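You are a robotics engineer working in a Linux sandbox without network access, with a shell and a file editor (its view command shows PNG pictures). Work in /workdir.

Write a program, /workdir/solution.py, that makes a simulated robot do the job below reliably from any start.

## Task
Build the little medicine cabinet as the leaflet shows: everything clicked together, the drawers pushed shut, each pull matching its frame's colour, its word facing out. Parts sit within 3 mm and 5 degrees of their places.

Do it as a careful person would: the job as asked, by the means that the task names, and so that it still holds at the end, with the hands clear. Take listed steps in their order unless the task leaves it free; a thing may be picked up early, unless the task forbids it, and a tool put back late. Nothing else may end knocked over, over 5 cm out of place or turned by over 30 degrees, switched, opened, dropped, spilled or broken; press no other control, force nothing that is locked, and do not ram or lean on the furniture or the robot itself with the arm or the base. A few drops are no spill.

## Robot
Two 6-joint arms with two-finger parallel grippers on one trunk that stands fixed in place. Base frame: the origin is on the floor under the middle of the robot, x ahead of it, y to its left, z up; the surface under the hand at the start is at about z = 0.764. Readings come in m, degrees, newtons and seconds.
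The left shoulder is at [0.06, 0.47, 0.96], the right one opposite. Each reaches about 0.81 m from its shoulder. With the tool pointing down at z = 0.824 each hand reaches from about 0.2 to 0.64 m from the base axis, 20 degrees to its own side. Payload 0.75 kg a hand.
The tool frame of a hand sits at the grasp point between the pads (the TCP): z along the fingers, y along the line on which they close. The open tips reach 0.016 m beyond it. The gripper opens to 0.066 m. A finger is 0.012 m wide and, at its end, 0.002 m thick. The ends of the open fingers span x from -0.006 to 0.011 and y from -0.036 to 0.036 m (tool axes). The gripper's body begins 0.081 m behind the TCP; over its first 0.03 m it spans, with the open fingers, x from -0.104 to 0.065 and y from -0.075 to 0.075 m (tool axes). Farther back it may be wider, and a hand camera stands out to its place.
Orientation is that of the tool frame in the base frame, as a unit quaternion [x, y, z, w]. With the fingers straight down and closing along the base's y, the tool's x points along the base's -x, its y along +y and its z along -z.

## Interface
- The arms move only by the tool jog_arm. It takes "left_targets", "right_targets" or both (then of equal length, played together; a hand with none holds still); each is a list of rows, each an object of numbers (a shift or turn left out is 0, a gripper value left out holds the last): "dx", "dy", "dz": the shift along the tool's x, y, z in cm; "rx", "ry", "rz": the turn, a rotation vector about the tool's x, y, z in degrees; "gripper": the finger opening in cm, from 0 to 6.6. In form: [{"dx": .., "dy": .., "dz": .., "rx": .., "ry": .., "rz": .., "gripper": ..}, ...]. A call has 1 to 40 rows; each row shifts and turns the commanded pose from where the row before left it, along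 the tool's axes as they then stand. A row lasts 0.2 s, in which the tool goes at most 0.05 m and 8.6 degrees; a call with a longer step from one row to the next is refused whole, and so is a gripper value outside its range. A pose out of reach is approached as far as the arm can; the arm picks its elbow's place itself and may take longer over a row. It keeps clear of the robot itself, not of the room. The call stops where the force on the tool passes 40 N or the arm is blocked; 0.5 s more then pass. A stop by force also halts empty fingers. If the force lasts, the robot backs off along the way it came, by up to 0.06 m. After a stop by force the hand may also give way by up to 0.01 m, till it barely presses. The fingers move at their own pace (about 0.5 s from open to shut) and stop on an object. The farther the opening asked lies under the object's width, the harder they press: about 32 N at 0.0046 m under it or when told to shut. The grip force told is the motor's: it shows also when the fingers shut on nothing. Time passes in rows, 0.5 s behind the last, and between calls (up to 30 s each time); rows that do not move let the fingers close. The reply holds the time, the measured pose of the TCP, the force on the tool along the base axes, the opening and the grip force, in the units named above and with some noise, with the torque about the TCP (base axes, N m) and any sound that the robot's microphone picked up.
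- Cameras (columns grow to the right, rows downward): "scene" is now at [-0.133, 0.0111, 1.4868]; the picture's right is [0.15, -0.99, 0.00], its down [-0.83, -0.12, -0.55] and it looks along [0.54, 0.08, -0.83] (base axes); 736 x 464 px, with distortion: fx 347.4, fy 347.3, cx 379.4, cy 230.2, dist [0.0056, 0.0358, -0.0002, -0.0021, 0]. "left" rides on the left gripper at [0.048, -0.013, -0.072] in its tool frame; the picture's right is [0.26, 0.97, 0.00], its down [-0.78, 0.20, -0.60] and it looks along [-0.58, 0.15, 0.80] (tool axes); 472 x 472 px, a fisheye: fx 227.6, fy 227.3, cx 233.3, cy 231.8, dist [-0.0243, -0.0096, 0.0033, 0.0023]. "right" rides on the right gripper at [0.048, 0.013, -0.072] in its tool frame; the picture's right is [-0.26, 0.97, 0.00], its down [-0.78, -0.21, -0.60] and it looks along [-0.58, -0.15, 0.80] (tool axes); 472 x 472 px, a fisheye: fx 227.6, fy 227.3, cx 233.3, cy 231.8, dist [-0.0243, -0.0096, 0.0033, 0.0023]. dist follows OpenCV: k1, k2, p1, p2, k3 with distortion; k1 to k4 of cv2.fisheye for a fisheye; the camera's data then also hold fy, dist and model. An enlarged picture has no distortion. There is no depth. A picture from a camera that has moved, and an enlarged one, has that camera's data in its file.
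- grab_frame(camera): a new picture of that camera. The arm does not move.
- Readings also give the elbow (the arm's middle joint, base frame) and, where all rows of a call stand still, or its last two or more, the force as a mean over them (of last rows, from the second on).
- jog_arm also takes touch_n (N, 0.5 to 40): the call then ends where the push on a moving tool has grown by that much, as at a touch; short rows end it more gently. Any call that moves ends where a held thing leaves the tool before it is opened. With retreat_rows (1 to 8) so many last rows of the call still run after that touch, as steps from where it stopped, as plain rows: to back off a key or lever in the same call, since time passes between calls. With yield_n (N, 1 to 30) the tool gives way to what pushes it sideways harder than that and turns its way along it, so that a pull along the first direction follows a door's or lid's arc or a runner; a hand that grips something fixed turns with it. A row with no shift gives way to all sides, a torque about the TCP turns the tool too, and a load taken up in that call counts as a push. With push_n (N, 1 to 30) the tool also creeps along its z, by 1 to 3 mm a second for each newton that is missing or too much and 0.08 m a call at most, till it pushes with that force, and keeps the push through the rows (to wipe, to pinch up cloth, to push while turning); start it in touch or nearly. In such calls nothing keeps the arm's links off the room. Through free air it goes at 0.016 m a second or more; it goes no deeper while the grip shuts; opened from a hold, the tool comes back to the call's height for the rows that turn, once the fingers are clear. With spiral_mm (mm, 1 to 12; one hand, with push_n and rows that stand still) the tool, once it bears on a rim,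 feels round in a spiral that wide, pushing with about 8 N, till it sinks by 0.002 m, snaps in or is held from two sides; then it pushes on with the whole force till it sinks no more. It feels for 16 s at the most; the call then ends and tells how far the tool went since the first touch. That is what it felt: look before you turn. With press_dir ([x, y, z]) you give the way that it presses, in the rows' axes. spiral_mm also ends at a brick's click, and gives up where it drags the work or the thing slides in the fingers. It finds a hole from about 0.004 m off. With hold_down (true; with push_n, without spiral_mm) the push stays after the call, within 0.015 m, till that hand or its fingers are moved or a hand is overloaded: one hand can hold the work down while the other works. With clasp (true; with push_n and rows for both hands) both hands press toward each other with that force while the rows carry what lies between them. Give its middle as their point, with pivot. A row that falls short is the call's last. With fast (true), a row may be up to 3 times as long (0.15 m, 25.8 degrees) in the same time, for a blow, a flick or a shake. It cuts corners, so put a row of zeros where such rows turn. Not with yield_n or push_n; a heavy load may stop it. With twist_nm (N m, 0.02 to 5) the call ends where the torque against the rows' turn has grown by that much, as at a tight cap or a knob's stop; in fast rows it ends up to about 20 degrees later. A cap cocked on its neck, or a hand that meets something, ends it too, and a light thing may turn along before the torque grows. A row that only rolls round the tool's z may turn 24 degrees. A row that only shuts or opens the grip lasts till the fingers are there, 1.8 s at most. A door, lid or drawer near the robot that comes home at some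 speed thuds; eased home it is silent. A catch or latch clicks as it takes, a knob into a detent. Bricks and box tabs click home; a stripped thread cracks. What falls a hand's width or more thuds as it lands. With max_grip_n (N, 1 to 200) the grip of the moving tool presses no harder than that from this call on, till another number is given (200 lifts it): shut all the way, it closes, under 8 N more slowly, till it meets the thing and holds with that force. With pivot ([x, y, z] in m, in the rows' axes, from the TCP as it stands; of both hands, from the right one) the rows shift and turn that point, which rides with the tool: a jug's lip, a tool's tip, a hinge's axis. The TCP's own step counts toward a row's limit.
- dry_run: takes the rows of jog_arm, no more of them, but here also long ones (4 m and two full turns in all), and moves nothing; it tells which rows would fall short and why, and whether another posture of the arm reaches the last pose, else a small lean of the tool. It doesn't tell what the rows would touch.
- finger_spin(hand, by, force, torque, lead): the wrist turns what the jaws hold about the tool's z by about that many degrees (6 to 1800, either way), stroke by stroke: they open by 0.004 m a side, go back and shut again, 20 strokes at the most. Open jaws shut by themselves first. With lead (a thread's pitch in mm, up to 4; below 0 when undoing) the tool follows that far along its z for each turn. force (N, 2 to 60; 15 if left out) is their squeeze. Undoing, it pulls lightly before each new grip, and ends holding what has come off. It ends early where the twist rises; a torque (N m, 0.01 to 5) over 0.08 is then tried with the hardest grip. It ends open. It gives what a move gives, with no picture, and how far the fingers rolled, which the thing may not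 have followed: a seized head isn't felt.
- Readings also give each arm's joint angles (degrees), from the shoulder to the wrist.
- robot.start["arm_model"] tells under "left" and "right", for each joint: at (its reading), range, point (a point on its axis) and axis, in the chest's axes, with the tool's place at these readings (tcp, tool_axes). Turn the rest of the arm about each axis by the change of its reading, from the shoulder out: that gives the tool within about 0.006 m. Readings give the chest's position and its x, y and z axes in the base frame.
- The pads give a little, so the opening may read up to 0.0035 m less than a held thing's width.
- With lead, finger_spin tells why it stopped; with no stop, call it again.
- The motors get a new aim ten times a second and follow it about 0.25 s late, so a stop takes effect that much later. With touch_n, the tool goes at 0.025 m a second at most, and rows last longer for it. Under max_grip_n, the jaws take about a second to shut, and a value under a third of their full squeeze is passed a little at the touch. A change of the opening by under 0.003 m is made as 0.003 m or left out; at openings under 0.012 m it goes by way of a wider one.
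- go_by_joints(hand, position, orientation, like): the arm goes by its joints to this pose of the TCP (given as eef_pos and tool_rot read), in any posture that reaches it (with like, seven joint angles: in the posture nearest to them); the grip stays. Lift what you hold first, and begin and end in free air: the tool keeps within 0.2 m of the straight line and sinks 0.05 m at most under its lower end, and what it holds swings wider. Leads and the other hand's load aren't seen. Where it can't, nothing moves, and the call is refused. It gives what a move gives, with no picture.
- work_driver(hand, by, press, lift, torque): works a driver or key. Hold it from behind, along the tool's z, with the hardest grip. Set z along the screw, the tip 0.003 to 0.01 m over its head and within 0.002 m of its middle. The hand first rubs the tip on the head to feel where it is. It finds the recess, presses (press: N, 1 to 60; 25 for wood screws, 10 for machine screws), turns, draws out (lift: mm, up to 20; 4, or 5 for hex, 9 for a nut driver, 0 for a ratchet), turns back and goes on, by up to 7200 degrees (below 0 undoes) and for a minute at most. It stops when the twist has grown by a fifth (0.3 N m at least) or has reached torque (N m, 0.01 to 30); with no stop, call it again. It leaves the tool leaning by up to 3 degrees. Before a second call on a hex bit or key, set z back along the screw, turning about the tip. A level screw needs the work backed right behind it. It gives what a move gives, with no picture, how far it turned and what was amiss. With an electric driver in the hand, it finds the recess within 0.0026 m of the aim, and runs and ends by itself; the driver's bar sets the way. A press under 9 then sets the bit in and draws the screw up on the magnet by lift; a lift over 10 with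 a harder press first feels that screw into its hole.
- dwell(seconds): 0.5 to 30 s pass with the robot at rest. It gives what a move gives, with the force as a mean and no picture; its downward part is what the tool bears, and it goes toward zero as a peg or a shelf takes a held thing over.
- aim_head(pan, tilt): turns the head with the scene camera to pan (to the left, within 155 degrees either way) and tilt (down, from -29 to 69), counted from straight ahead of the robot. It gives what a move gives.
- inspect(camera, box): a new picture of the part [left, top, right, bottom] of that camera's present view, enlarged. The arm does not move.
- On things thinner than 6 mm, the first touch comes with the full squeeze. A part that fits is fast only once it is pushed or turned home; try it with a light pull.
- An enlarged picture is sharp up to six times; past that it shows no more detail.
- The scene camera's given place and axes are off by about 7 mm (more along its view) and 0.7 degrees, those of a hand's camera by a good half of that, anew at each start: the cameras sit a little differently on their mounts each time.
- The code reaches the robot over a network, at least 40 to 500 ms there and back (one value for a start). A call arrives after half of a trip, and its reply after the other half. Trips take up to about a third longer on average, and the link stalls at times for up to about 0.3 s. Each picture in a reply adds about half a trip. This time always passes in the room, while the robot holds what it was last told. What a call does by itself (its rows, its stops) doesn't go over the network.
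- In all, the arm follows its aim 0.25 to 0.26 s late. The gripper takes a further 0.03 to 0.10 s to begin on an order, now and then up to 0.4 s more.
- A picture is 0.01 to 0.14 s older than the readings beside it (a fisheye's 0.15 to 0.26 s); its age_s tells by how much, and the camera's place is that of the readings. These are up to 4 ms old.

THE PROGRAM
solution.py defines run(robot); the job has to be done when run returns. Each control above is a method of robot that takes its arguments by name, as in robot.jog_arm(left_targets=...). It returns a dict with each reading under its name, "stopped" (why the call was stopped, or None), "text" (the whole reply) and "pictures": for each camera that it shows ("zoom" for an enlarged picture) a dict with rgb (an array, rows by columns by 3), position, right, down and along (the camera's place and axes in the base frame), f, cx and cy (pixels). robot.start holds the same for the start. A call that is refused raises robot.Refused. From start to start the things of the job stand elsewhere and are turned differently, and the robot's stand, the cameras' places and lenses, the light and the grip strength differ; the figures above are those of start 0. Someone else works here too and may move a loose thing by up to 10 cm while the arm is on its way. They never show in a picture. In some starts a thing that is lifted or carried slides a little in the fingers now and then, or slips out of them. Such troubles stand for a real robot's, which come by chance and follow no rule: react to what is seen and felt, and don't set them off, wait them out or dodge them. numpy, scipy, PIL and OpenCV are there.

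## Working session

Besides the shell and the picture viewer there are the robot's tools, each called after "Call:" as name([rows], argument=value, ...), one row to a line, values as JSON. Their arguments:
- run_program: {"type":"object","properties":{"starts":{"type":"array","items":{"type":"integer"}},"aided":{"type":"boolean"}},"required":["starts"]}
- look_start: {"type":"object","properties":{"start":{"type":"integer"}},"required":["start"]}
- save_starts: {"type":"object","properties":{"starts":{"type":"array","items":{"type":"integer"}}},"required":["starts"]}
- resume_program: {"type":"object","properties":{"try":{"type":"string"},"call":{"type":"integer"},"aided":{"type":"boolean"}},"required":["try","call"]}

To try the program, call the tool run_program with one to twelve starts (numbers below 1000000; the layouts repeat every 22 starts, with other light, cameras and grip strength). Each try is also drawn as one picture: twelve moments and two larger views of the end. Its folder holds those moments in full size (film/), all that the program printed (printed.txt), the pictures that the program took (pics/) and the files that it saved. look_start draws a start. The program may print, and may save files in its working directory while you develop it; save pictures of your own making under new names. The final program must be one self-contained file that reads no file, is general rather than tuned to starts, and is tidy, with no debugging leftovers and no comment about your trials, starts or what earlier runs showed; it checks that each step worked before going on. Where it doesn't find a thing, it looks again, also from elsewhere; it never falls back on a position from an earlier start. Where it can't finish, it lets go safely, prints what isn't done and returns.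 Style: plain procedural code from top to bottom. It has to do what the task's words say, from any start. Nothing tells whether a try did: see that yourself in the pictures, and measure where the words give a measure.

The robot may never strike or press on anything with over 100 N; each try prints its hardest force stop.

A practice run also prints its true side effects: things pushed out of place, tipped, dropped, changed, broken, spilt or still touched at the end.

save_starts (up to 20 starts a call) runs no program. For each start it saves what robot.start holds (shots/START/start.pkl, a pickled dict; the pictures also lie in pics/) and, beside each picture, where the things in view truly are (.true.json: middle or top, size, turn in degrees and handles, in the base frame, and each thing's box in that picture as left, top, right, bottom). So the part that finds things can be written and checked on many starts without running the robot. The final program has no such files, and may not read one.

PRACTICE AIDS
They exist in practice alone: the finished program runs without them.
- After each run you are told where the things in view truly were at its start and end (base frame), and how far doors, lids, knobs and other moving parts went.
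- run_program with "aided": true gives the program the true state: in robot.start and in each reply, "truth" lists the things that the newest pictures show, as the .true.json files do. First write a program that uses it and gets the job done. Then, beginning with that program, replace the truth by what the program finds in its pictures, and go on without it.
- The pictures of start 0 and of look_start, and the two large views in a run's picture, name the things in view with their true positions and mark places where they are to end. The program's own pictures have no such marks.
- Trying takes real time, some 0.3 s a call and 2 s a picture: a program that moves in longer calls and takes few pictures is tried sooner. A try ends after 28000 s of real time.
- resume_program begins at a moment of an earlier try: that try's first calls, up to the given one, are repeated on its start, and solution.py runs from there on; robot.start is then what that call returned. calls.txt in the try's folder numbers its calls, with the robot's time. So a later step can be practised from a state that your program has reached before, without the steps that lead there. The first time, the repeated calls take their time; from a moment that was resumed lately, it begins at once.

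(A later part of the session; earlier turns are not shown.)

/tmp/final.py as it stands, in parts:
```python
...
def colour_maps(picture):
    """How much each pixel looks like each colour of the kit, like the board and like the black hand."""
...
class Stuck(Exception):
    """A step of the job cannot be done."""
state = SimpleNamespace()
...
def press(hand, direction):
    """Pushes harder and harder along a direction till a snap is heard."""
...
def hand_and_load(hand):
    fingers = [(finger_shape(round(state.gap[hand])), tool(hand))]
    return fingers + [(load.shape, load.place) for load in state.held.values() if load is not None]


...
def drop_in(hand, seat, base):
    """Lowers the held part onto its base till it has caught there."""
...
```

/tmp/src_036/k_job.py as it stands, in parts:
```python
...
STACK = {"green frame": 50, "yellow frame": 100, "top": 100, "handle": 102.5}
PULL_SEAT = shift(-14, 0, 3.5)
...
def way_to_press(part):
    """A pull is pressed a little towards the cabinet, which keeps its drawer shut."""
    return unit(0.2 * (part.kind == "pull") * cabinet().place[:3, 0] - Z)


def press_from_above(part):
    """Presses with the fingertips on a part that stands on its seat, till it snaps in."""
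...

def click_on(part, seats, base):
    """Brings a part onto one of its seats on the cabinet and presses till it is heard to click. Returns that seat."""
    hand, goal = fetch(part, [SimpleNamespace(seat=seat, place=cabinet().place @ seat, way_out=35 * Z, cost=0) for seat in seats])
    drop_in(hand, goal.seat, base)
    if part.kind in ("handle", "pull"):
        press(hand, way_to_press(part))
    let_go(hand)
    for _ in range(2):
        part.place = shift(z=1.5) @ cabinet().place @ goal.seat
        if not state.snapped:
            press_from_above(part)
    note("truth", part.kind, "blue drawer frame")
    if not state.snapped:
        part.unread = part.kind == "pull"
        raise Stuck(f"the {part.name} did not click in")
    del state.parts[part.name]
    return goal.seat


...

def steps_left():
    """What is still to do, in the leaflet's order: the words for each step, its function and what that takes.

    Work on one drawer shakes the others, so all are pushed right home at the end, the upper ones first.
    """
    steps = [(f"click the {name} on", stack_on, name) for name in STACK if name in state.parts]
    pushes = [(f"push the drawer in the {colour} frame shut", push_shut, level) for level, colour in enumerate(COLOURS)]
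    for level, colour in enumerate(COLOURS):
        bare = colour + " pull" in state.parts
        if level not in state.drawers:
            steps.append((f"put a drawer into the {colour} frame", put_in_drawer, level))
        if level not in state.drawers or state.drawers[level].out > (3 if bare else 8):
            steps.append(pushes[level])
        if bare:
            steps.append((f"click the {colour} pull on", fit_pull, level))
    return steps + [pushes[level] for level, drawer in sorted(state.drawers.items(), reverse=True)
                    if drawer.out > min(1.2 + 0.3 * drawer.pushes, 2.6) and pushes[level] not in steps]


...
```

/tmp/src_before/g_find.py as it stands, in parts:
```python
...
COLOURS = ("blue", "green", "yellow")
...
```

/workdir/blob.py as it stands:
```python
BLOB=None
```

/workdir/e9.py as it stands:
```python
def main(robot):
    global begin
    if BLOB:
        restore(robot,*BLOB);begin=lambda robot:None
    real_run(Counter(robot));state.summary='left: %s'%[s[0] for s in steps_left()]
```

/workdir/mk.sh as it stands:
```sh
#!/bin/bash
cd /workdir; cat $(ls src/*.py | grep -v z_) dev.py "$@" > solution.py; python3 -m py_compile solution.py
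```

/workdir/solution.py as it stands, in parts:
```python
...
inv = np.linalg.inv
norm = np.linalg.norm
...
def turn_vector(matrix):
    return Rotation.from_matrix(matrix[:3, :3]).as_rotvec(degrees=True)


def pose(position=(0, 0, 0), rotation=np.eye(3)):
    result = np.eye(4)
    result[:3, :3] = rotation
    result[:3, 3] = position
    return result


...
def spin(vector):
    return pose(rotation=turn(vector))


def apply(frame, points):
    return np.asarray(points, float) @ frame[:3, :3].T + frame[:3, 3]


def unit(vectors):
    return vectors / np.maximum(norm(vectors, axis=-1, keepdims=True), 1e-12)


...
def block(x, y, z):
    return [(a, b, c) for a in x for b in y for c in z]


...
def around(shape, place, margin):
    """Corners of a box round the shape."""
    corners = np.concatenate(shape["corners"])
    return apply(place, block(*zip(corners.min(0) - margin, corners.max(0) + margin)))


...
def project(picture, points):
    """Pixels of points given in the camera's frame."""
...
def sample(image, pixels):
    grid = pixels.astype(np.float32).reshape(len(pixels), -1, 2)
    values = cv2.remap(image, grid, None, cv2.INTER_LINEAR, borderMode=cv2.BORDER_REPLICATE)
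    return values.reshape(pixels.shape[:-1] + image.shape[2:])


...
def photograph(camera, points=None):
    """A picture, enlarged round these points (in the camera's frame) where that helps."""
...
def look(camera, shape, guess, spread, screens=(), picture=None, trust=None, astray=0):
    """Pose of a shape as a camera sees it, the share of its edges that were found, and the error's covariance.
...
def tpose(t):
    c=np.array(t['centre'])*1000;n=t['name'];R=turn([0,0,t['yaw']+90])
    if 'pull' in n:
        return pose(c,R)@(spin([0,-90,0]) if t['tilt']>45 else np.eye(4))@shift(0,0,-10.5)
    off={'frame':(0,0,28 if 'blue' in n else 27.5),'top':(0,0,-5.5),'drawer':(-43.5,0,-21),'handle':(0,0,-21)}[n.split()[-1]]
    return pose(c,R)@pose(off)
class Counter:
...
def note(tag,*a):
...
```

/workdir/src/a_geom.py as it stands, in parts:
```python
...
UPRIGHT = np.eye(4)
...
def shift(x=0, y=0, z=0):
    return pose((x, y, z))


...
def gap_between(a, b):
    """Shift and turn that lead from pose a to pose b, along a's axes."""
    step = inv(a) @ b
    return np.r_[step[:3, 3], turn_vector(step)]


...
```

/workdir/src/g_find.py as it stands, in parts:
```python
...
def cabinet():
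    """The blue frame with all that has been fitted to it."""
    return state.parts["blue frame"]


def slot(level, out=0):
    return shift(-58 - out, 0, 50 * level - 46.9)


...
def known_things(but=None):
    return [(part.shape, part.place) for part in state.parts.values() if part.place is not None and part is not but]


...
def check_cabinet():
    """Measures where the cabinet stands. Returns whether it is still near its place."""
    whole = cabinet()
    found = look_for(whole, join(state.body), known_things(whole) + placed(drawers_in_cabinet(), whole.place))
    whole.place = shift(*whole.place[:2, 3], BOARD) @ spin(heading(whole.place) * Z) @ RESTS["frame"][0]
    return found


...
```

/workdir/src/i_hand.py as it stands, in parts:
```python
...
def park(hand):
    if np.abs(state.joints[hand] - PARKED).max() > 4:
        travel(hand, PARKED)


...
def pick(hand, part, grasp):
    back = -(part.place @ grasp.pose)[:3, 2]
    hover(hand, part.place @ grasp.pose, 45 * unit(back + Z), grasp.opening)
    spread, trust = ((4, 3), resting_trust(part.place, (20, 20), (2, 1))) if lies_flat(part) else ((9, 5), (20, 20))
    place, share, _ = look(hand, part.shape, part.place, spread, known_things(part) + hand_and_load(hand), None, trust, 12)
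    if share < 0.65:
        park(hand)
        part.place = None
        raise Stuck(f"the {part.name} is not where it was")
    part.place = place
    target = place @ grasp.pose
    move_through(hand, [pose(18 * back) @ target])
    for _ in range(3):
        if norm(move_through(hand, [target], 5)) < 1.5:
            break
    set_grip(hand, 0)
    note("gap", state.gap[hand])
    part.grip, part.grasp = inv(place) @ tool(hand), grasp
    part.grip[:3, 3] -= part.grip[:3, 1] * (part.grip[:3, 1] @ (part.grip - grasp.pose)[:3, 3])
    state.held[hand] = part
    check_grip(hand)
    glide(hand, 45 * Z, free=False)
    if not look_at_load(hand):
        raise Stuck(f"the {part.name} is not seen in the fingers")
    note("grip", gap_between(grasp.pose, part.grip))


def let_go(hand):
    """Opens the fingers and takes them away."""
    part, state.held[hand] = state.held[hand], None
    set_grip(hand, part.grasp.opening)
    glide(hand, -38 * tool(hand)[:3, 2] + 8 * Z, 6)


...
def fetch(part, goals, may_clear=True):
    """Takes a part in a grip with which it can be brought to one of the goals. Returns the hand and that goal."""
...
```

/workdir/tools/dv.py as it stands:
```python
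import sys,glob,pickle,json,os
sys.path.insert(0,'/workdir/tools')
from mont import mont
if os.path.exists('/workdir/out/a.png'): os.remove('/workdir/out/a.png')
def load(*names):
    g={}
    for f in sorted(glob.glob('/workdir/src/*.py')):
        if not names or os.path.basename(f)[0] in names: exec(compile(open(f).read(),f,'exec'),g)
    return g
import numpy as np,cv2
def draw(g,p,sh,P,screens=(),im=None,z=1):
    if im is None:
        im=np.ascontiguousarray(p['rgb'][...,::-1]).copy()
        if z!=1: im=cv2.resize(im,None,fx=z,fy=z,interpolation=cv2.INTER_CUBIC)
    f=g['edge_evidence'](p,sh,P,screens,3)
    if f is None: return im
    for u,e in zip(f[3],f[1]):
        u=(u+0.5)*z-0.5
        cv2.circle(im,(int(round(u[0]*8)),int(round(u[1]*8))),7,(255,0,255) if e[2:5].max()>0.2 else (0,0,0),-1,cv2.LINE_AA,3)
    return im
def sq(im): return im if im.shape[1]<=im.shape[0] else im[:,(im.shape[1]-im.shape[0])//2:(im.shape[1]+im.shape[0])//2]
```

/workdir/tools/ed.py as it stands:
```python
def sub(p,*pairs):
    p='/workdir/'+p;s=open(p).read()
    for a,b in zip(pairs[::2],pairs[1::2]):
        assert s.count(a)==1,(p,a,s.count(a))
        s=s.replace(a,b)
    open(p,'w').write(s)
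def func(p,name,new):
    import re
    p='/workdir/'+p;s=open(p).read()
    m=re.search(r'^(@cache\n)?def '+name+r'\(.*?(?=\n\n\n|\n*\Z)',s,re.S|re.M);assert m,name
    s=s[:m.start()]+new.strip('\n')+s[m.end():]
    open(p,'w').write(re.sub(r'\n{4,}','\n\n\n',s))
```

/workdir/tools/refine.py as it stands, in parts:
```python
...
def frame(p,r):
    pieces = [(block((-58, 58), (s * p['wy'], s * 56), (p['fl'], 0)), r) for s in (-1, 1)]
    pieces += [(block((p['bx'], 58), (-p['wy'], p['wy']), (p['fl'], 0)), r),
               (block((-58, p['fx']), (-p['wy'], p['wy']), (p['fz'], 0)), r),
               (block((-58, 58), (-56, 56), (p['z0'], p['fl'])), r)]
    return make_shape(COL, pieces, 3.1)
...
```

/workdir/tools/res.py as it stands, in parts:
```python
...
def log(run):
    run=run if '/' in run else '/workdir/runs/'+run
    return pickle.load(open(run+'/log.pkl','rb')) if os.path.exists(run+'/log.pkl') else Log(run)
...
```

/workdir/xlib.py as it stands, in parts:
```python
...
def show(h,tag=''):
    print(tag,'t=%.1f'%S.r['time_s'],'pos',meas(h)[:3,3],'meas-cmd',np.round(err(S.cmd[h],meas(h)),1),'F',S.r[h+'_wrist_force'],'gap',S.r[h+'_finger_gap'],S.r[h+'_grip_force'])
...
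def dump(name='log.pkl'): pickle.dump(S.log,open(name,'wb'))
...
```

```bash
cd /workdir; n=$(grep -n "step click the green pull" runs/036_start49/log.txt | head -1 | cut -d: -f1); grep -h "faces" runs/036_start49/log.txt; tail -n +$n runs/036_start49/log.txt | grep -v -E "line up|\. at |\. there|\. press|~scene|~right|sight|errors|travel" | cut -c1-190 | head -90
```

```text
  . faces [ 1.   8.1 27.8 28. ]
  . faces [ 2.4 11.5 28.5 29.6]
  . faces [17.2  6.4 26.8 33.2]
  . faces [ 9.5 34.7 43.5 26.5]
  . step click the green pull on
  . plan green pull 2 7 3.07 61 [('right', [416, -6, 787], [45, 44, 86, 63, 28, 88]), ('right', [323, 29, 794], [49, 49, 78, 62, 51, -109]), ('left', [319, 36, 797], [-58, 29, 103, -2, 27, 3
  . gap 41.3
  . grip [ 1.33  1.03 -4.39 -0.96 -0.64 -0.11]
== set down call 448 t=0
  . plan green pull 1 3.5 0.97 6 [('left', [318, 37, 796], [-57, 29, 102, -4, 28, 8]), ('left', [379, 210, 858], [-44, 11, 119, 21, 37, -59])]
  ~left green #461 0.00 [ 0.4  0.3 -0.  -0.   0.   1. ]
Starting the step again: the green pull is not where it was
!! TROUBLE the green pull is not where it was call 453
  . drawer 1 0.82 0.66
  . drawer 0 0.87 2.94
     true blue drawer frame [0.445, 0.225, 0.801] -91.0 0
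     true small drawer [0.431, 0.225, 0.853] -91.0 0
     true small drawer [0.429, 0.225, 0.803] -91.0 0
  . lost scene ['green pull']
  . filled green pull 0.94 0.7012707
  . faces [ 9.5 34.7 43.5 26.5]
== refreshed call 459 t=0
  . step click the green pull on
  . plan green pull 2 7 1.16 38 [('right', [367, -21, 796], [57, 50, 60, 0, 67, -67]), ('right', [357, -71, 796], [55, 41, 78, 0, 58, 86]), ('left', [353, -68, 797], [-64, 49, 65, 13, 50, -4
  . gap 41.3
  . grip [-0.21  0.07  0.93  0.33  0.24  0.13]
== set down call 477 t=0
  . plan green pull 1 3.5 0.98 4 [('left', [353, -67, 795], [-64, 49, 64, 13, 50, -41]), ('left', [379, 210, 858], [-44, 11, 119, 21, 37, -59])]
  ~left green #477 0.96 [ 2.3  0.3 -1.4 -0.3 -0.9 -1. ]
  . gap 41.3
  ~left green #478 0.78 [ 0.1  0.1  1.3 -0.   1.6 -0.1]
  ~left green #479 0.86 [-0.7  0.1  1.4 -0.1  6.3 -0.1]
  . grip [ 1.81 -0.16  2.24 -0.37 -6.43  0.06]
  ~left blue/green/red/white/yellow #480 0.80 [ 0.5  0.   0.2 -0.  -0.  -0.1]
  ~left green #481 0.75 [-0.4  0.4  0.   0.1 -0.7 -0. ]
  ~left green #482 0.88 [ 0.8  0.4  0.   0.3 -8.6  0.2]
  . watch right 2.16 [310  68 891] [68 33 81 -9 29 17]
  ~left green #485 0.88 [ 0.4  0.1 -0.6 -0.4  1.  -0.5]
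  ~left white #490 0.81 [ 0.6  0.3 -0.8  0.1  0.4  0.1]
  ~left green #491 0.90 [-0.1 -0.1 -0.1 -0.3  1.1 -0.3]
  ~left white #496 0.82 [-0.   0.  -0.   0.1  0.3  0.1]
  ~left green #497 0.90 [-0.1 -0.1 -0.1 -0.3  1.1 -0.3]
  . relative [ 0.1   0.29 33.18 -0.22 -6.49 -1.25] ['right', 'left']
  ~left green #498 0.92 [ 0.2 -0.  -0.3 -0.2  0.4 -0.2]
  ~left white #503 0.62 [-1.2 -0.   1.3  0.   0.6 -0.2]
  ~left green #504 0.95 [ 0.1 -0.  -0.2 -0.1  0.4 -0.1]
  ~left white #509 0.73 [ 0.3  0.  -0.5 -0.1 -0.1 -0. ]
  ~left green #510 0.95 [ 0.1 -0.  -0.2 -0.1  0.4 -0.1]
  . relative [ 2.08 -1.98 13.84 -0.53 -0.59  1.04] ['right', 'scene', 'left']
     true blue drawer frame [0.445, 0.225, 0.801] -91.0 0
     true green drawer frame [0.445, 0.225, 0.852] -91.0 0
     true green drawer pull [0.375, 0.224, 0.861] 91.0 0
  . lowered [-2.24  1.59 -6.87  0.75  0.7   0.45] [-1.8  1.5  1.9]
  ~left green #511 1.35 [ 0.7 -0.  -0.2 -0.2  0.2  0. ]
  ~left white #516 0.77 [-4.3  0.9  2.2  0.2  1.2 -0.7]
  ~left green #517 0.84 [ 0.1 -0.  -0.1 -0.1  0.2  0. ]
  ~left white #522 0.88 [-1.4  0.4  1.2  0.1  1.   0. ]
  ~left green #523 0.85 [ 0.1 -0.  -0.1 -0.1  0.2 -0. ]
  . relative [-0.22  0.02  1.56  0.89  0.94  0.09] ['right', 'scene', 'left']
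     true blue drawer frame [0.445, 0.225, 0.801] -91.0 0
     true green drawer frame [0.445, 0.225, 0.852] -91.0 0
     true green drawer pull [0.371, 0.227, 0.848] 90.0 2
  . fingertip left 1.02 [-45   9 118  20  40  30] [ 0.34  0.   -0.94]
  ~left blue/green/red/white/yellow #524 0.37 [-15.4 -52.3  28.5  -2.1   2.1   1.9]
Starting the step again: the cabinet is no longer where it was
!! TROUBLE the cabinet is no longer where it was call 532
  . drawer 1 0.66 4.28
  . drawer 0 0.95 3.89
     true blue drawer frame [0.465, 0.216, 0.801] -85.0 0
     true small drawer [0.447, 0.215, 0.853] -84.0 0
     true small drawer [0.448, 0.215, 0.803] -84.0 0
== refreshed call 537 t=0
  . step push the drawer in the green frame shut
  . fingertip None inf None None
  . fingertip None inf None None
  . fingertip None inf None None
Starting the step again: no hand reaches the third drawer to push it shut
!! TROUBLE no hand reaches the third drawer to push it shut call 537
  . drawer 1 0.95 4.3
  . drawer 0 0.93 3.93
     true blue drawer frame [0.465, 0.216, 0.801] -85.0 0
     true small drawer [0.447, 0.215, 0.853] -84.0 0
     true small drawer [0.448, 0.215, 0.803] -84.0 0
== refreshed call 540 t=0
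  . step push the drawer in the green frame shut
  . fingertip None inf None None
  . fingertip None inf None None
  . fingertip None inf None None
Starting the step again: no hand reaches the third drawer to push it shut
!! TROUBLE no hand reaches the third drawer to push it shut call 540
  . drawer 1 0.94 4.3
  . drawer 0 0.93 3.93
     true blue drawer frame [0.465, 0.216, 0.801] -85.0 0
     true small drawer [0.447, 0.215, 0.853] -84.0 0
```

```bash
cd /workdir; grep -n -B3 -A6 "faces \[ 9.5" runs/036_start49/log.txt | cut -c1-150; grep -n "green pull" runs/036_start49/log.txt | grep -E "found|plan" | cut -c1-420; sed -n '/call 532/,/call 537/p' runs/036_start49/log.txt | cut -c1-150 | head -30; cat tools/show.py | head -30; cat tools/st.py
```

```text
1098-  ~scene green #469 0.18 [  2.3   0.  -10.3   0.2  -1.9   0. ]
1099-  . filled green pull 0.94 0.7012707
1100-  ~scene green #470 0.95 [-2.9 -3.6 -7.2  1.  -0.6 -0.1]
1101:  . faces [ 9.5 34.7 43.5 26.5]
1102-== refreshed call 459 t=0
1103-  . step click the green pull on
1104-  . plan green pull 2 7 1.16 38 [('right', [367, -21, 796], [57, 50, 60, 0, 67, -67]), ('right', [357, -71, 796], [55, 41, 78, 0, 58, 86]), ('lef
1105-  . travel right 24 0.0 False
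1106-  ~right blue/green/red/white/yellow #471 0.90 [ 42.    0.9 -19.9  -0.2  -2.9  -0.3]
1107-  . errors right [ -0.1    0.33   0.32  -0.22   1.13  -1.04  11.65 -12.5    2.98] shift [-0.    0.19 -0.06 -0.27 -0.05 -0.07]
77:  . found green pull [418.18  15.82 780.84] [ 66.75 -71.29  66.05]
1058:  . plan green pull 2 7 3.07 61 [('right', [416, -6, 787], [45, 44, 86, 63, 28, 88]), ('right', [323, 29, 794], [49, 49, 78, 62, 51, -109]), ('left', [319, 36, 797], [-58, 29, 103, -2, 27, 3]), ('left', [379, 210, 858], [-44, 11, 119, 21, 37, -59])]
1076:  . plan green pull 1 3.5 0.97 6 [('left', [318, 37, 796], [-57, 29, 102, -4, 28, 8]), ('left', [379, 210, 858], [-44, 11, 119, 21, 37, -59])]
1104:  . plan green pull 2 7 1.16 38 [('right', [367, -21, 796], [57, 50, 60, 0, 67, -67]), ('right', [357, -71, 796], [55, 41, 78, 0, 58, 86]), ('left', [353, -68, 797], [-64, 49, 65, 13, 50, -41]), ('left', [379, 210, 858], [-44, 11, 119, 21, 37, -59])]
1123:  . plan green pull 1 3.5 0.98 4 [('left', [353, -67, 795], [-64, 49, 64, 13, 50, -41]), ('left', [379, 210, 858], [-44, 11, 119, 21, 37, -59])]
!! TROUBLE the cabinet is no longer where it was call 532
  . travel left 15 0.0 False
  ~scene blue/green/red/white/yellow #526 0.87 [ 8.8  0.9  0.9  0.1 -0.   0.7]
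  ~scene blue/green/red/white/yellow #527 0.86 [-1.1 -0.3  1.7  0.   0.   0. ]
  ~scene white #528 0.66 [-3.5  0.3  0.   0.   0.   0.1]
  ~scene white #529 0.66 [-4.2  0.4  0.   0.   0.   0.1]
  ~scene white #530 0.66 [7.7 0.3 0.  0.  0.  0.1]
  ~scene white #531 0.20 [ 6.6 -1.6  0.   0.   0.   0.3]
  ~scene white #532 0.21 [-4.9 -1.5 -0.6  0.   0.5  0.2]
  ~scene white #533 0.22 [ 6.4 -1.5 -0.   0.   0.8  0.3]
  ~scene white #534 0.05 [-0.6 -0.1  1.7  0.   2.5  0. ]
  ~scene white #535 0.07 [ 6.4 -0.5  8.  -0.   3.5  0. ]
  ~scene white #536 0.02 [ 3.1 -0.4 -7.1 -0.  -5.2  0. ]
  ~scene white #537 0.14 [-3.5 -0.   4.1 -0.   8.8  0.1]
  ~scene white #538 0.18 [ 3.2 -1.3 -6.5 -0.  -3.6 -0.3]
  . drawer 1 0.66 4.28
  ~scene blue/white #539 0.95 [-0.9  0.2 -0.   0.  -0.   0.2]
  . drawer 0 0.95 3.89
     true blue drawer frame [0.465, 0.216, 0.801] -85.0 0
     true small drawer [0.447, 0.215, 0.853] -84.0 0
     true small drawer [0.448, 0.215, 0.803] -84.0 0
  . there white 0.9
  . there green 0.27
  ~scene green #540 0.95 [ 17.  -16.1   0.6   1.5   0.1   8.4]
  . there yellow 0.89
== refreshed call 537 t=0
import sys;sys.path.insert(0,'tools')
from dv import *
g=load()
run=glob.glob(f"runs/{sys.argv[1]}*")[0];from res import log;L=log(run)
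ims=[]
for a in sys.argv[4:]:
    raw=a.endswith('r');i=int(a.rstrip('r'));r=L[i]
    im=np.ascontiguousarray(r['p']['rgb'][...,::-1]) if raw or r.get('shape') is None else draw(g,r['p'],r['shape'],r['place'],r['screens'])
    im=im.copy()
    if len(sys.argv)>6: im=np.ascontiguousarray(sq(im))
    cv2.putText(im,f"#{i} {r['tag']}",(3,14),0,0.55,(0,255,255),1);ims.append(im)
mont(ims,'out/a.png',int(sys.argv[2]),float(sys.argv[3]))
import sys,pickle,time;sys.path.insert(0,'/workdir')
import numpy as np
import solution as S
from solution import *
from res import saves,log
class Fake:
    n=0
    class Refused(Exception): pass
def load(run,call=None):
    sv=saves(run)
    call=max(sv) if call is None else call
    name,d=pickle.loads(sv[call]);vars(state).update(d);state.robot=Fake();state.reply={'text':''}
    for p in state.lens.values(): p['rgb']=np.zeros(p['rgb'],np.uint8)
    return sorted(sv)
```

```bash
cd /workdir; python3 tools/show.py 036_start49 3 0.9 470r 470 477r 523r 524r 525r 2>&1 | tail -3; python3 - <<'EOF'
import sys;sys.path.insert(0,'tools')
from res import log
L=log('runs/036_start49')
for i in (459,460,461,470,477,523,524,525,526):
    r=L[i];print(i,r['cam'],[(t['name'],t['centre'],t['yaw'],t['tilt']) for t in r['truth'] or [] if 'green drawer pull' in t['name'] or 'blue drawer frame' in t['name']])
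EOF
```

```text
459 right [('blue drawer frame', [0.445, 0.225, 0.801], -91.0, 0), ('green drawer pull', [0.312, 0.045, 0.822], -150.0, 1)]
460 right [('blue drawer frame', [0.445, 0.225, 0.801], -91.0, 0), ('green drawer pull', [0.313, 0.05, 0.783], -152.0, 0)]
461 left [('blue drawer frame', [0.445, 0.225, 0.801], -91.0, 0), ('green drawer pull', [0.363, -0.01, 0.783], -143.0, 0)]
470 scene [('blue drawer frame', [0.445, 0.225, 0.801], -91.0, 0), ('green drawer pull', [0.363, -0.01, 0.783], -143.0, 0)]
477 left [('blue drawer frame', [0.445, 0.225, 0.801], -91.0, 0), ('green drawer pull', [0.348, -0.054, 0.783], 60.0, 0)]
523 left [('blue drawer frame', [0.445, 0.225, 0.801], -91.0, 0), ('green drawer pull', [0.371, 0.227, 0.848], 90.0, 2)]
524 left [('blue drawer frame', [0.465, 0.216, 0.801], -85.0, 0), ('green drawer pull', [0.39, 0.209, 0.848], 96.0, 0)]
525 scene [('blue drawer frame', [0.465, 0.216, 0.801], -85.0, 0), ('green drawer pull', [0.39, 0.209, 0.848], 96.0, 0)]
526 scene [('blue drawer frame', [0.465, 0.216, 0.801], -85.0, 0), ('green drawer pull', [0.39, 0.209, 0.848], 96.0, 0)]
```

View /workdir/out/a.png

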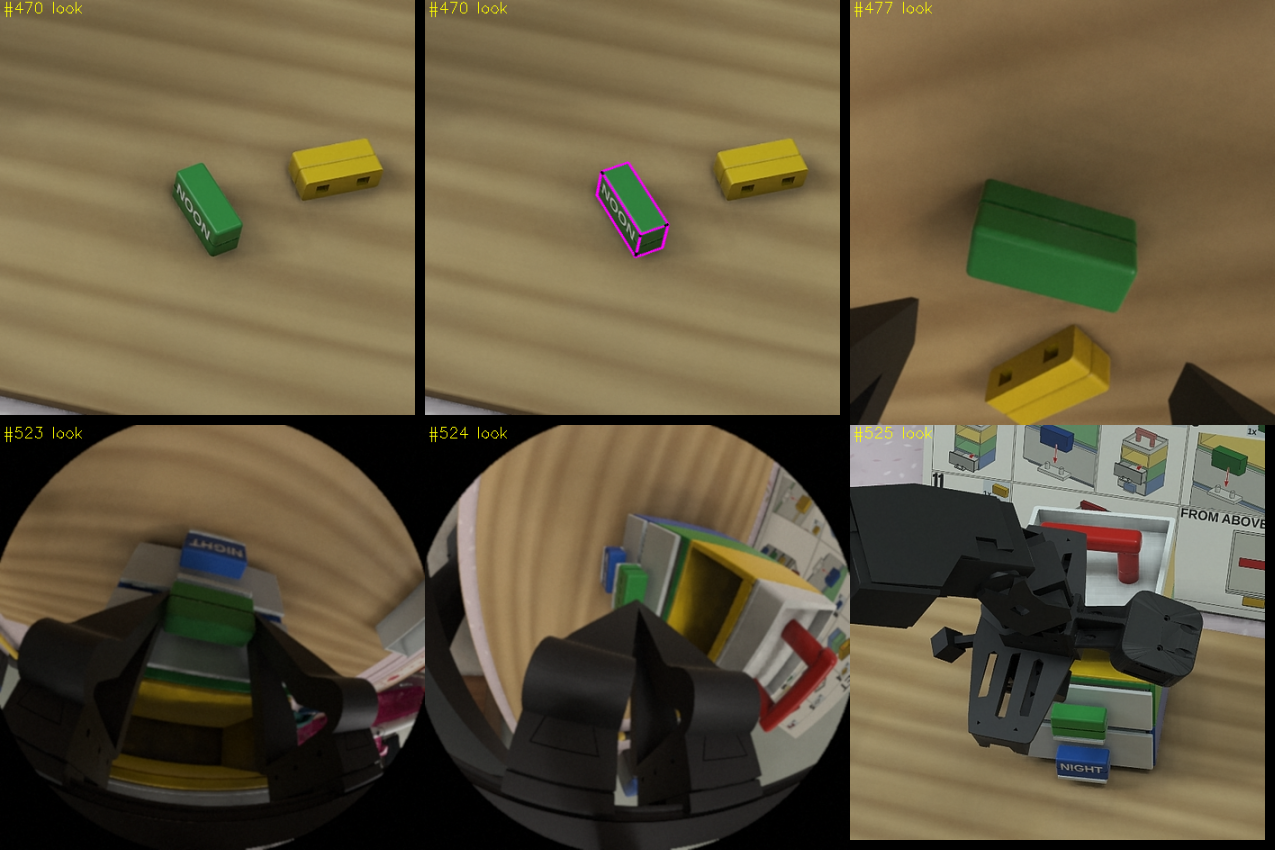

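```bash
cd /workdir; cat > tools/pulldata.py <<'EOF'
"""Collects fitted views of single pulls, with the true orientation, from the logs."""
import sys,glob,pickle;sys.path.insert(0,'tools');sys.path.insert(0,'.')
import numpy as np
from res import log
import solution as S
out=[]
for run in sorted(sum([glob.glob(f'runs/{r}_start*') for r in sys.argv[1:]],[])):
    L=log(run);last=None
    for i in range(len(L)):
        r=L[i]
        if r['tag']!='look' or len(r['shape']['solids'])!=1 or r['share']<0.75 or 'dist' in r['p'] and r['p'].get('model')=='fisheye': continue
        c=r['shape']['colours'][0]
        t=[t for t in r['truth'] or [] if t['name']==c+' drawer pull']
        if not t or t[0]['centre'][2]>0.786: continue
        key=(r['p']['rgb'][::40,::40].sum(),c)
        if key==last: continue
        last=key
        out.append(dict(run=run,i=i,cam=r['cam'],colour=c,p=r['p'],place=r['place'],eye=r['eye'],truth=t[0],share=r['share']))
pickle.dump(out,open('out/pulls.pkl','wb'));print(len(out))
import collections;print(collections.Counter((d['cam']=='scene',d['colour'],d['truth']['tilt']>45) for d in out))
EOF
time python3 tools/pulldata.py 035 036; python3 - <<'EOF'
import sys,pickle;sys.path.insert(0,'/workdir')
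import numpy as np,cv2
import solution as S
D=pickle.load(open('/workdir/out/pulls.pkl','rb'))
rows=[]
for c in S.COLOURS:
    ims=[]
    for d in D:
        if d['colour']!=c or d['truth']['tilt']>45: continue
        eye=S.inv(d['place'])[:3,3]-(0,0,10.6)
        for sx in(-1,1):
            f=sx*eye[0]/S.norm(eye)
            if f<0.3: continue
            zz,yy=np.meshgrid(np.arange(22,-1,-0.2),np.arange(22,-22,-0.2)*-sx,indexing='ij')
            P=np.stack([0*zz+8*sx,yy,zz],-1)
            im=S.sample(d['p']['rgb'],S.project(d['p'],S.apply(d['place'],P)))[...,::-1].copy()
            cv2.putText(im,f"{d['cam'][0]}{f:.1f} x{sx}",(0,10),0,0.4,(0,0,255),1)
            ims.append((im.astype(float).std((0,1)).mean(),im))
    print(c,len(ims));ims=[i for _,i in sorted(ims,key=lambda a:-a[0])]
    ims=(ims[:10]+[ims[0]*0]*10)[:10]
    rows+=[np.hstack(ims[:5]),np.hstack(ims[5:])]
cv2.imwrite('/workdir/out/a.png',np.vstack(rows))
EOF
```

```text
419
Counter({(False, 'green', True): 56, (True, 'blue', True): 48, (False, 'blue', True): 48, (True, 'green', True): 46, (False, 'green', False): 46, (True, 'yellow', True): 44, (False, 'blue', False): 44, (False, 'yellow', False): 44, (False, 'yellow', True): 41, (True, 'green', False): 2})
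blue 19
green 40
yellow 42
real	0m7.915s
user	0m2.986s
sys	0m4.042s
```

View /workdir/out/a.png

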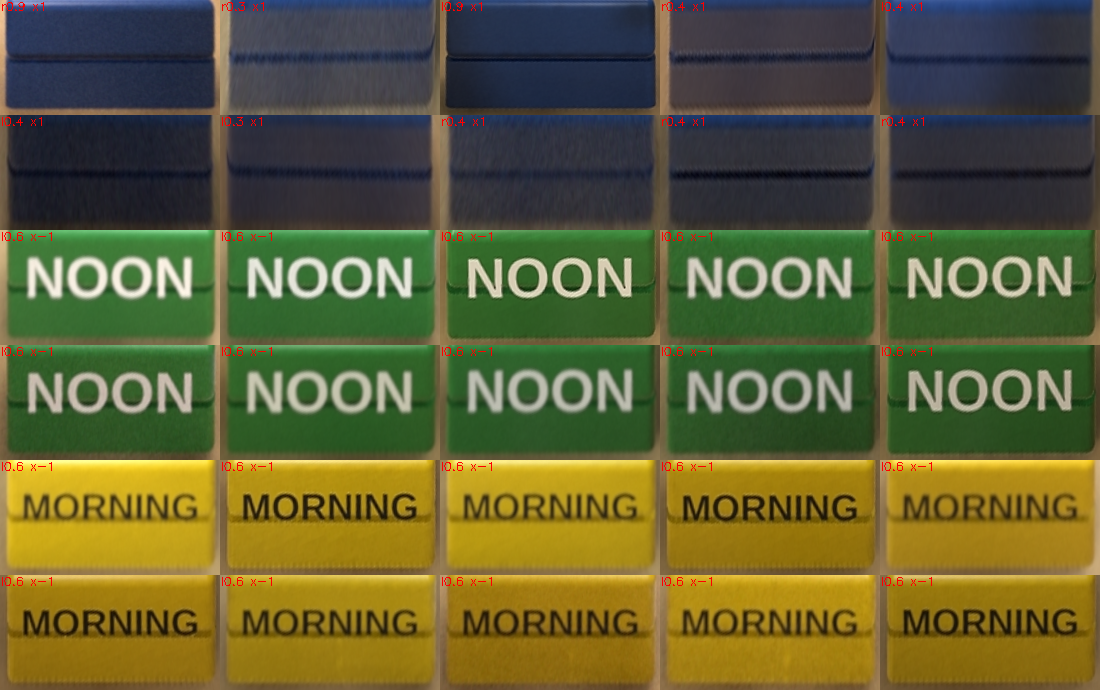

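```bash
cd /workdir; python3 - <<'EOF'
import sys; sys.path.insert(0,'tools')
from ed import sub, func
func('src/g_find.py','read_pull','''
def marks_misfit(picture, place):
    """How ill a picture agrees with the holes, seam and word of a pull that has this pose in the camera's frame."""
    across = np.arange(-18, 18.1, 0.6)
    spots = np.array(block(np.arange(-6, 6.1, 0.4), across, (0, 21.2)) + block((-8, 8), across, np.arange(2.2, 19.1, 0.4)))
    x, y, z = spots.T
    faces = np.c_[np.sign(x) * (np.abs(x) == 8), 0 * y, (z == 21.2) - 1.0 * (z == 0)]
    facing = (faces * unit(inv(place)[:3, 3] - spots)).sum(1)
    shade = -np.log(sample(picture["rgb"].astype(np.float32), project(picture, apply(place, spots))).sum(1) + 30)
    for face in np.unique(faces, axis=0):
        on_face = (faces == face).all(1)
        shade[on_face] = np.clip(shade[on_face] - np.median(shade[on_face]), -0.6, 0.6)
    holes = (z == 0) & (np.abs(x) < 3) & (np.abs(np.abs(y) - 11) < 3)
    word = (x == -8) & (np.abs(z - 12.3) < 3) & (np.abs(y) < 17)
    misfit = np.where(word, np.abs(shade) - 0.3, shade - 0.5 * holes - 0.25 * np.exp(-((z - 9.7) / 0.6) ** 2))
    weight = np.where(facing > 0.2, facing, 0)
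    return weight @ misfit ** 2 / max(weight.sum(), 1)


def read_pull(camera, part):
    """Of the poses in which a pull has the same outline, gives it the one that its marks show."""
    to_camera, middle = inv(eye(camera)), pose(part.middle)
    if unit(apply(to_camera @ part.place, part.middle))[2] < 0.75:
        return
    picture = photograph(camera, around(part.shape, to_camera @ part.place, 22))
    place, share, _ = look(camera, part.shape, part.place, (3, 2), (), picture, (10, 3), 15)
    if share < 0.65:
        return
    flips = [middle @ spin(180 * axis) @ inv(middle) for axis in (0 * X, X, Y, Z)]
    misfits = [marks_misfit(picture, to_camera @ place @ flip) for flip in flips]
    note("faces", np.round(1000 * np.array(misfits), 1))
    best, second = np.argsort(misfits)[:2]
    part.place, part.unread = part.place @ flips[best], misfits[second] - misfits[best] < 0.004
''')
EOF
./mk.sh blob.py e9.py; cat > tools/pulltest.py <<'EOF'
import sys,pickle;sys.path.insert(0,'/workdir')
import numpy as np,collections
import solution as S
from solution import *
D=pickle.load(open('/workdir/out/pulls.pkl','rb'))
middle=pose((0,0,10.6));flips=[middle@spin(180*a)@inv(middle) for a in (0*X,X,Y,Z)]
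G=collections.defaultdict(list)
for d in D:
    T=tpose(d['truth']);W=d['eye']@d['place']
    ang=[norm(turn_vector(inv(T)@W@f)) for f in flips];k=int(np.argmin(ang))
    if ang[k]>15: G['odd'].append((ang[k],d['run'],d['i']));continue
    P=d['place']@flips[k];m=np.array([marks_misfit(d['p'],P@f) for f in flips])*1000
    e=unit(inv(P)[:3,3]-(0,0,10.6))
    G[(d['cam']=='scene','lying' if d['truth']['tilt']>45 else 'upright','word' if e[0]<-0.2 else 'back' if e[0]>0.2 else 'neither',d['colour'])].append((m[1:].min()-m[0],m[1:].argmin()+1,d['run'][5:],d['i'],e.round(2)))
for k,v in sorted(G.items(),key=str):
    if k=='odd': print(k,len(v));continue
    g=np.array([a[0] for a in v]);print(k,len(v),np.percentile(g,[0,10,50,100]).round(1),'wrong',(g<0).sum(),'sure wrong',(g<-4).sum(),[a[1:] for a in v if a[0]<-1][:3])
EOF
python3 tools/pulltest.py
```

```text
odd 8
(False, 'lying', 'back', 'blue') 48 [-13.1   3.    7.7  15. ] wrong 3 sure wrong 1 [(np.int64(3), '035_start17', 315, array([0.47, 0.09, 0.88])), (np.int64(3), '036_start52', 352, array([0.47, 0.06, 0.88]))]
(False, 'lying', 'back', 'green') 56 [-10.2   1.3   9.5  14.7] wrong 4 sure wrong 3 [(np.int64(3), '035_start0', 461, array([0.47, 0.1 , 0.88])), (np.int64(3), '036_start44', 458, array([0.47, 0.07, 0.88])), (np.int64(2), '036_start52', 491, array([ 0.97, -0.08,  0.23]))]
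(False, 'lying', 'back', 'yellow') 41 [-0.1  2.7 10.  14.7] wrong 1 sure wrong 0 []
(False, 'upright', 'back', 'blue') 21 [-1.1  0.7  2.4  6.8] wrong 2 sure wrong 0 [(np.int64(3), '035_start15', 325, array([0.32, 0.13, 0.94]))]
(False, 'upright', 'back', 'green') 25 [-2.3 -0.6  1.6 13.3] wrong 8 sure wrong 0 [(np.int64(3), '035_start16', 442, array([0.28, 0.13, 0.95])), (np.int64(3), '036_start44', 461, array([0.27, 0.11, 0.96]))]
(False, 'upright', 'back', 'yellow') 21 [-1.   1.3  6.  13.4] wrong 1 sure wrong 0 [(np.int64(3), '036_start50', 647, array([0.3 , 0.12, 0.95]))]
(False, 'upright', 'neither', 'blue') 17 [-0. -0.  0.  0.] wrong 8 sure wrong 0 []
(False, 'upright', 'word', 'blue') 6 [-0. -0.  0.  0.] wrong 1 sure wrong 0 []
(False, 'upright', 'word', 'green') 21 [25.  25.8 27.3 31.9] wrong 0 sure wrong 0 []
(False, 'upright', 'word', 'yellow') 23 [ 8.8 10.3 13.1 15.4] wrong 0 sure wrong 0 []
(True, 'lying', 'back', 'blue') 43 [ 7.1  8.3 10.9 14.4] wrong 0 sure wrong 0 []
(True, 'lying', 'back', 'green') 44 [ 8.4  8.9 11.8 15.4] wrong 0 sure wrong 0 []
(True, 'lying', 'back', 'yellow') 43 [ 4.1  5.  10.8 16.3] wrong 0 sure wrong 0 []
(True, 'upright', 'word', 'green') 2 [23.1 23.1 23.3 23.6] wrong 0 sure wrong 0 []
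```

```bash
cd /workdir; grep -E "step|TROUBLE|\. drawer|fingertip|pushed|true blue drawer frame" runs/036_start54/log.txt | uniq | cut -c1-130 | grep -B14 -A12 "no hand reaches" | head -90
```

```text
  . step put a drawer into the yellow frame
Starting the step again: the second drawer is not where it was
!! TROUBLE the second drawer is not where it was call 553
  . drawer 1 0.88 1.92
  . drawer 0 0.91 2.08
     true blue drawer frame [0.455, 0.124, 0.801] -86.0 0
  . step put a drawer into the yellow frame
     true blue drawer frame [0.455, 0.124, 0.801] -86.0 0
  . drawer 2 0.84 54.54
  . drawer 1 0.62 21.04
  . drawer 0 0.91 2.18
     true blue drawer frame [0.455, 0.124, 0.801] -86.0 0
  . step push the drawer in the green frame shut
  . fingertip None inf None None
Starting the step again: no hand reaches the third drawer to push it shut
!! TROUBLE no hand reaches the third drawer to push it shut call 606
  . drawer 2 0.88 54.73
  . drawer 1 0.65 3.02
  . drawer 0 0.76 2.61
     true blue drawer frame [0.455, 0.124, 0.801] -86.0 0
  . step push the drawer in the yellow frame shut
  . fingertip right 2.11 [ 73  53  44 -50  59  31] [ 0.74  0.2  -0.64]
  . pushed [-1.1   1.09 -0.5 ] [-2.6 -4.7  0.9]
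  . drawer 2 0.85 0.48
  . drawer 1 0.94 1.69
  . drawer 0 0.93 1.84
     true blue drawer frame [0.455, 0.124, 0.801] -86.0 0
  . step click the yellow pull on
```

```bash
cd /workdir; python3 - <<'EOF'
import sys; sys.path.insert(0,'tools')
from ed import sub, func
func('src/g_find.py','marks_misfit','''
def marks_misfit(picture, place):
    """How ill a picture agrees with the holes, seam and word of a pull that has this pose in the camera's frame."""
    across = np.arange(-18, 18.1, 0.6)
    spots = np.array(block(np.arange(-6, 6.1, 0.4), across, (0, 21.2)) + block((-8, 8), across, np.arange(2.2, 19.1, 0.4)))
    x, y, z = spots.T
    faces = np.c_[np.sign(x) * (np.abs(x) == 8), 0 * y, (z == 21.2) - 1.0 * (z == 0)]
    facing = (faces * unit(inv(place)[:3, 3] - spots)).sum(1)
    dark = -np.log(colour_maps(picture)["smooth"].sum(2) + 30)
    left, shade, right = (sample(dark, project(picture, apply(place, spots + step * Y))) for step in (0.7, 0, -0.7))
    for face in np.unique(faces, axis=0):
        on_face = (faces == face).all(1)
        shade[on_face] -= np.median(shade[on_face])
    holes = (z == 0) & (np.abs(x) < 3) & (np.abs(np.abs(y) - 11) < 3)
    seam = np.exp(-((z - 9.7) / 0.6) ** 2)
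    word = (x == -8) & (np.abs(z - 12.3) < 3) & (np.abs(y) < 17)
    misfit = (np.clip(shade, -0.15, 0.6) - 0.5 * holes - 0.25 * seam) ** 2
    misfit += 4 * (np.minimum(np.abs(left - right), 0.3) - 0.15 * word) ** 2
    weight = np.where(facing > 0.2, facing, 0)
    return weight @ misfit / max(weight.sum(), 1)
''')
EOF
./mk.sh blob.py e9.py; python3 tools/pulltest.py
```

```text
bash:  2619 Killed                     python3 tools/pulltest.py
```

```bash
cd /workdir; sed -i "s/^    e=unit(inv(P)/    d['p'].pop('maps',0);e=unit(inv(P)/" tools/pulltest.py; python3 tools/pulltest.py
```

```text
odd 8
(False, 'lying', 'back', 'blue') 48 [ 5.7  8.  10.5 17.5] wrong 0 sure wrong 0 []
(False, 'lying', 'back', 'green') 56 [ 6.7  8.9 11.1 16.8] wrong 0 sure wrong 0 []
(False, 'lying', 'back', 'yellow') 41 [-0.5  8.2 11.4 18.6] wrong 1 sure wrong 0 []
(False, 'upright', 'back', 'blue') 21 [ 5.2  5.4  6.1 11.5] wrong 0 sure wrong 0 []
(False, 'upright', 'back', 'green') 25 [-0.   4.5  5.8 15.2] wrong 1 sure wrong 0 []
(False, 'upright', 'back', 'yellow') 21 [ 4.2  5.2  7.9 13.8] wrong 0 sure wrong 0 []
(False, 'upright', 'neither', 'blue') 17 [-0. -0.  0.  0.] wrong 8 sure wrong 0 []
(False, 'upright', 'word', 'blue') 6 [-0. -0.  0.  0.] wrong 1 sure wrong 0 []
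(False, 'upright', 'word', 'green') 21 [30.2 31.  33.2 35.2] wrong 0 sure wrong 0 []
(False, 'upright', 'word', 'yellow') 23 [20.9 21.5 25.2 29. ] wrong 0 sure wrong 0 []
(True, 'lying', 'back', 'blue') 43 [ 5.6  7.1 11.6 18.9] wrong 0 sure wrong 0 []
(True, 'lying', 'back', 'green') 44 [ 6.5  8.6 13.3 18. ] wrong 0 sure wrong 0 []
(True, 'lying', 'back', 'yellow') 43 [ 3.5  4.2  9.9 18.3] wrong 0 sure wrong 0 []
(True, 'upright', 'word', 'green') 2 [20.8 20.9 21.2 21.6] wrong 0 sure wrong 0 []
```

```bash
cd /workdir; cat runs/03[56]_start*/log.txt | grep -o "heard: .*" | sort | uniq -c; python3 - <<'EOF'
import sys; sys.path.insert(0,'tools')
from ed import sub, func
func('src/g_find.py','read_pull','''
def flip_shown(picture, place):
    """Of the half turns that leave a pull's outline as it is, the one that its marks show, and whether that is sure."""
    middle = shift(z=10.6)
    flips = [middle @ spin(180 * axis) @ inv(middle) for axis in (0 * X, X, Y, Z)]
    misfits = [marks_misfit(picture, place @ flip) for flip in flips]
    note("faces", np.round(1000 * np.array(misfits), 1))
    best, second = np.argsort(misfits)[:2]
    return flips[best], misfits[second] - misfits[best] > 0.003


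def read_pull(camera, part):
    """Looks which way round a pull lies."""
    to_camera = inv(eye(camera))
    if unit(apply(to_camera @ part.place, part.middle))[2] > 0.75:
        picture = photograph(camera, around(part.shape, to_camera @ part.place, 22))
        place, share, _ = look(camera, part.shape, part.place, (3, 2), (), picture, (10, 3), 15)
        if share > 0.65:
            flip, sure = flip_shown(picture, to_camera @ place)
            part.place, part.unread = part.place @ flip, not sure
''')
sub('src/i_hand.py','''    place, share, _ = look(hand, part.shape, part.place, spread, known_things(part) + hand_and_load(hand), None, trust, 12)
    if share < 0.65:
        park(hand)
        part.place = None
        raise Stuck(f"the {part.name} is not where it was")
    part.place = place
''','''    picture = photograph(hand, around(part.shape, inv(eye(hand)) @ part.place, 16))
    place, share, _ = look(hand, part.shape, part.place, spread, known_things(part) + hand_and_load(hand), picture, trust, 12)
    if share < 0.65:
        park(hand)
        part.place = None
        raise Stuck(f"the {part.name} is not where it was")
    part.place = place
    if part.kind == "pull":
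        flip, sure = flip_shown(picture, inv(eye(hand)) @ place)
        if sure and not np.allclose(flip, UPRIGHT):
            part.place = place @ flip
            raise Stuck(f"the {part.name} lies the other way round")
''')
func('src/k_job.py','click_on','''
def is_at(part, seat):
    """Whether a part that is not yet fast stands at a seat of the cabinet, whichever way round."""
    return part.place is not None and norm(apply(part.place, part.middle) - apply(cabinet().place @ seat, part.middle)) < 7


def click_on(part, seats, base):
    """Brings a part onto one of its seats on the cabinet and presses till it is heard to click. Returns that seat."""
    seat = min(seats, key=lambda seat: norm(gap_between(cabinet().place @ seat, part.place)[3:]))
    seated = is_at(part, seat) and norm(gap_between(cabinet().place @ seat, part.place)[3:]) < 6
    if not seated or (part.pushes >= 2 and not state.snapped):
        goals = [SimpleNamespace(seat=seat, place=cabinet().place @ seat, way_out=35 * Z, cost=0) for seat in seats]
        hand, goal = fetch(part, goals)
        seat, part.pushes = goal.seat, 0
        drop_in(hand, seat, base)
        if part.kind in ("handle", "pull"):
            press(hand, way_to_press(part))
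        let_go(hand)
    while not state.snapped and part.pushes < 2:
        check_cabinet()
        part.place = shift(z=1.5) @ cabinet().place @ seat
        press_from_above(part)
        part.pushes += 1
    note("truth", part.kind, "blue drawer frame")
    if not state.snapped:
        part.unread = part.kind == "pull"
        raise Stuck(f"the {part.name} did not click in")
    state.snapped = False
    del state.parts[part.name]
    return seat
''')
func('src/k_job.py','steps_left','''
def needs_push(level, at_the_end):
    """Whether a drawer stands out too far for the work to go on, or to count as shut."""
    drawer, pull = state.drawers[level], state.parts.get(COLOURS[level] + " pull")
    if pull is not None:
        return drawer.out > 3 and not is_at(pull, slot(level, drawer.out) @ PULL_SEAT)
    return drawer.out > (min(1.2 + 0.3 * drawer.pushes, 2.6) if at_the_end else 8)


def steps_left():
    """What is still to do, in the leaflet's order: the words for each step, its function and what that takes.

    Work on one drawer shakes the others, so all are pushed right home at the end, the upper ones first.
    """
    steps = [(f"click the {name} on", stack_on, name) for name in STACK if name in state.parts]
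    for level, colour in enumerate(COLOURS):
        if level not in state.drawers:
            steps.append((f"put a drawer into the {colour} frame", put_in_drawer, level))
        if colour + " pull" in state.parts:
            steps.append((f"click the {colour} pull on", fit_pull, level))
    return [(f"push the drawer in the {COLOURS[level]} frame shut", push_shut, level)
            for level in sorted(state.drawers, reverse=True) if needs_push(level, not steps)] + steps
''')
EOF
python3 tools/res.py 036_start49 459; ./mk.sh blob.py e9.py one.py; cat one.py; echo "MAXS=2" > two.py; ./mk.sh blob.py e9.py two.py
```

```text
    152 heard: snap
036_start49 459
MAXS=1
```

Call:
resume_program(try="036_start49", call=459, aided=true)

```text
start 49: the program ran to its end; ended at 1024 s after 51 calls; force stops 0; side effects: none; picture: runs/037_start49/film.png
truly, at the start (base frame, m): blue drawer frame middle [0.445, 0.22, 0.801], turned -90.0 degrees; small drawer middle [0.341, 0.515, 0.794], turned -90.0 degrees; small drawer middle [0.34, 0.37, 0.794], turned -90.0 degrees; small drawer middle [0.291, 0.043, 0.794], turned 176.0 degrees; green drawer frame middle [0.505, 0.37, 0.8], turned -90.0 degrees; yellow drawer frame middle [0.505, 0.515, 0.8], turned -90.0 degrees; cabinet top middle [0.505, 0.07, 0.783], turned -90.0 degrees; carrying handle middle [0.54, -0.07, 0.794], turned -90.0 degrees; blue drawer pull middle [0.411, 0.062, 0.781], turned 1.0 degrees; green drawer pull middle [0.41, 0.02, 0.781], turned -4.0 degrees; yellow drawer pull middle [0.404, -0.071, 0.781], turned 116.0 degrees; medicine cabinet kit board middle [0.415, 0.22, 0.768], turned -90.0 degrees; medicine cabinet leaflet middle [0.706, 0.23, 0.897], turned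 -90.0 degrees
truly, at the end (base frame, m): blue drawer frame middle [0.445, 0.225, 0.801], turned -91.0 degrees; small drawer middle [0.341, 0.515, 0.794], turned -90.0 degrees; small drawer middle [0.431, 0.226, 0.853], turned -90.0 degrees; small drawer middle [0.429, 0.226, 0.803], turned -90.0 degrees; green drawer frame middle [0.445, 0.225, 0.852], turned -90.0 degrees; yellow drawer frame middle [0.445, 0.225, 0.902], turned -91.0 degrees; cabinet top middle [0.445, 0.225, 0.935], turned -91.0 degrees; carrying handle middle [0.445, 0.225, 0.954], turned -91.0 degrees; blue drawer pull middle [0.371, 0.227, 0.797], turned -89.0 degrees; green drawer pull middle [0.373, 0.227, 0.847], turned -90.0 degrees; yellow drawer pull middle [0.404, -0.071, 0.781], turned 116.0 degrees; yellow t-shirt middle [0.376, -0.428, 0.775], its own corners (two of the hem, then the upper outer ends) [[0.486, -0.4, 0.777], [0.485, -0.475, 0.772], [0.406, -0.494, 0.773], [0.406, -0.364, 0.775]], the middle of its top edge [0.488, -0.423, 0.773], 29% lying open; right tool box catch middle [0.638, -0.427, 0.896], turned to 0.0 degrees (shut 0.0, open 100.0); medicine cabinet kit board middle [0.415, 0.22, 0.768], turned -90.0 degrees
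truly, parts that move: right tool box catch turns from 0 (shut) to 100 (open) degrees: 0 at the start, 0 to 0 on the way, 0 at the end
 line 2046, in run | line 2101, in note | <run_path>.Enough: enough |  ['the green pull lies the other way round']
```

```bash
cd /workdir; python3 tools/res.py 036_start49 537; echo "MAXS=5" > two.py; ./mk.sh blob.py e9.py two.py
```

```text
036_start49 537
```

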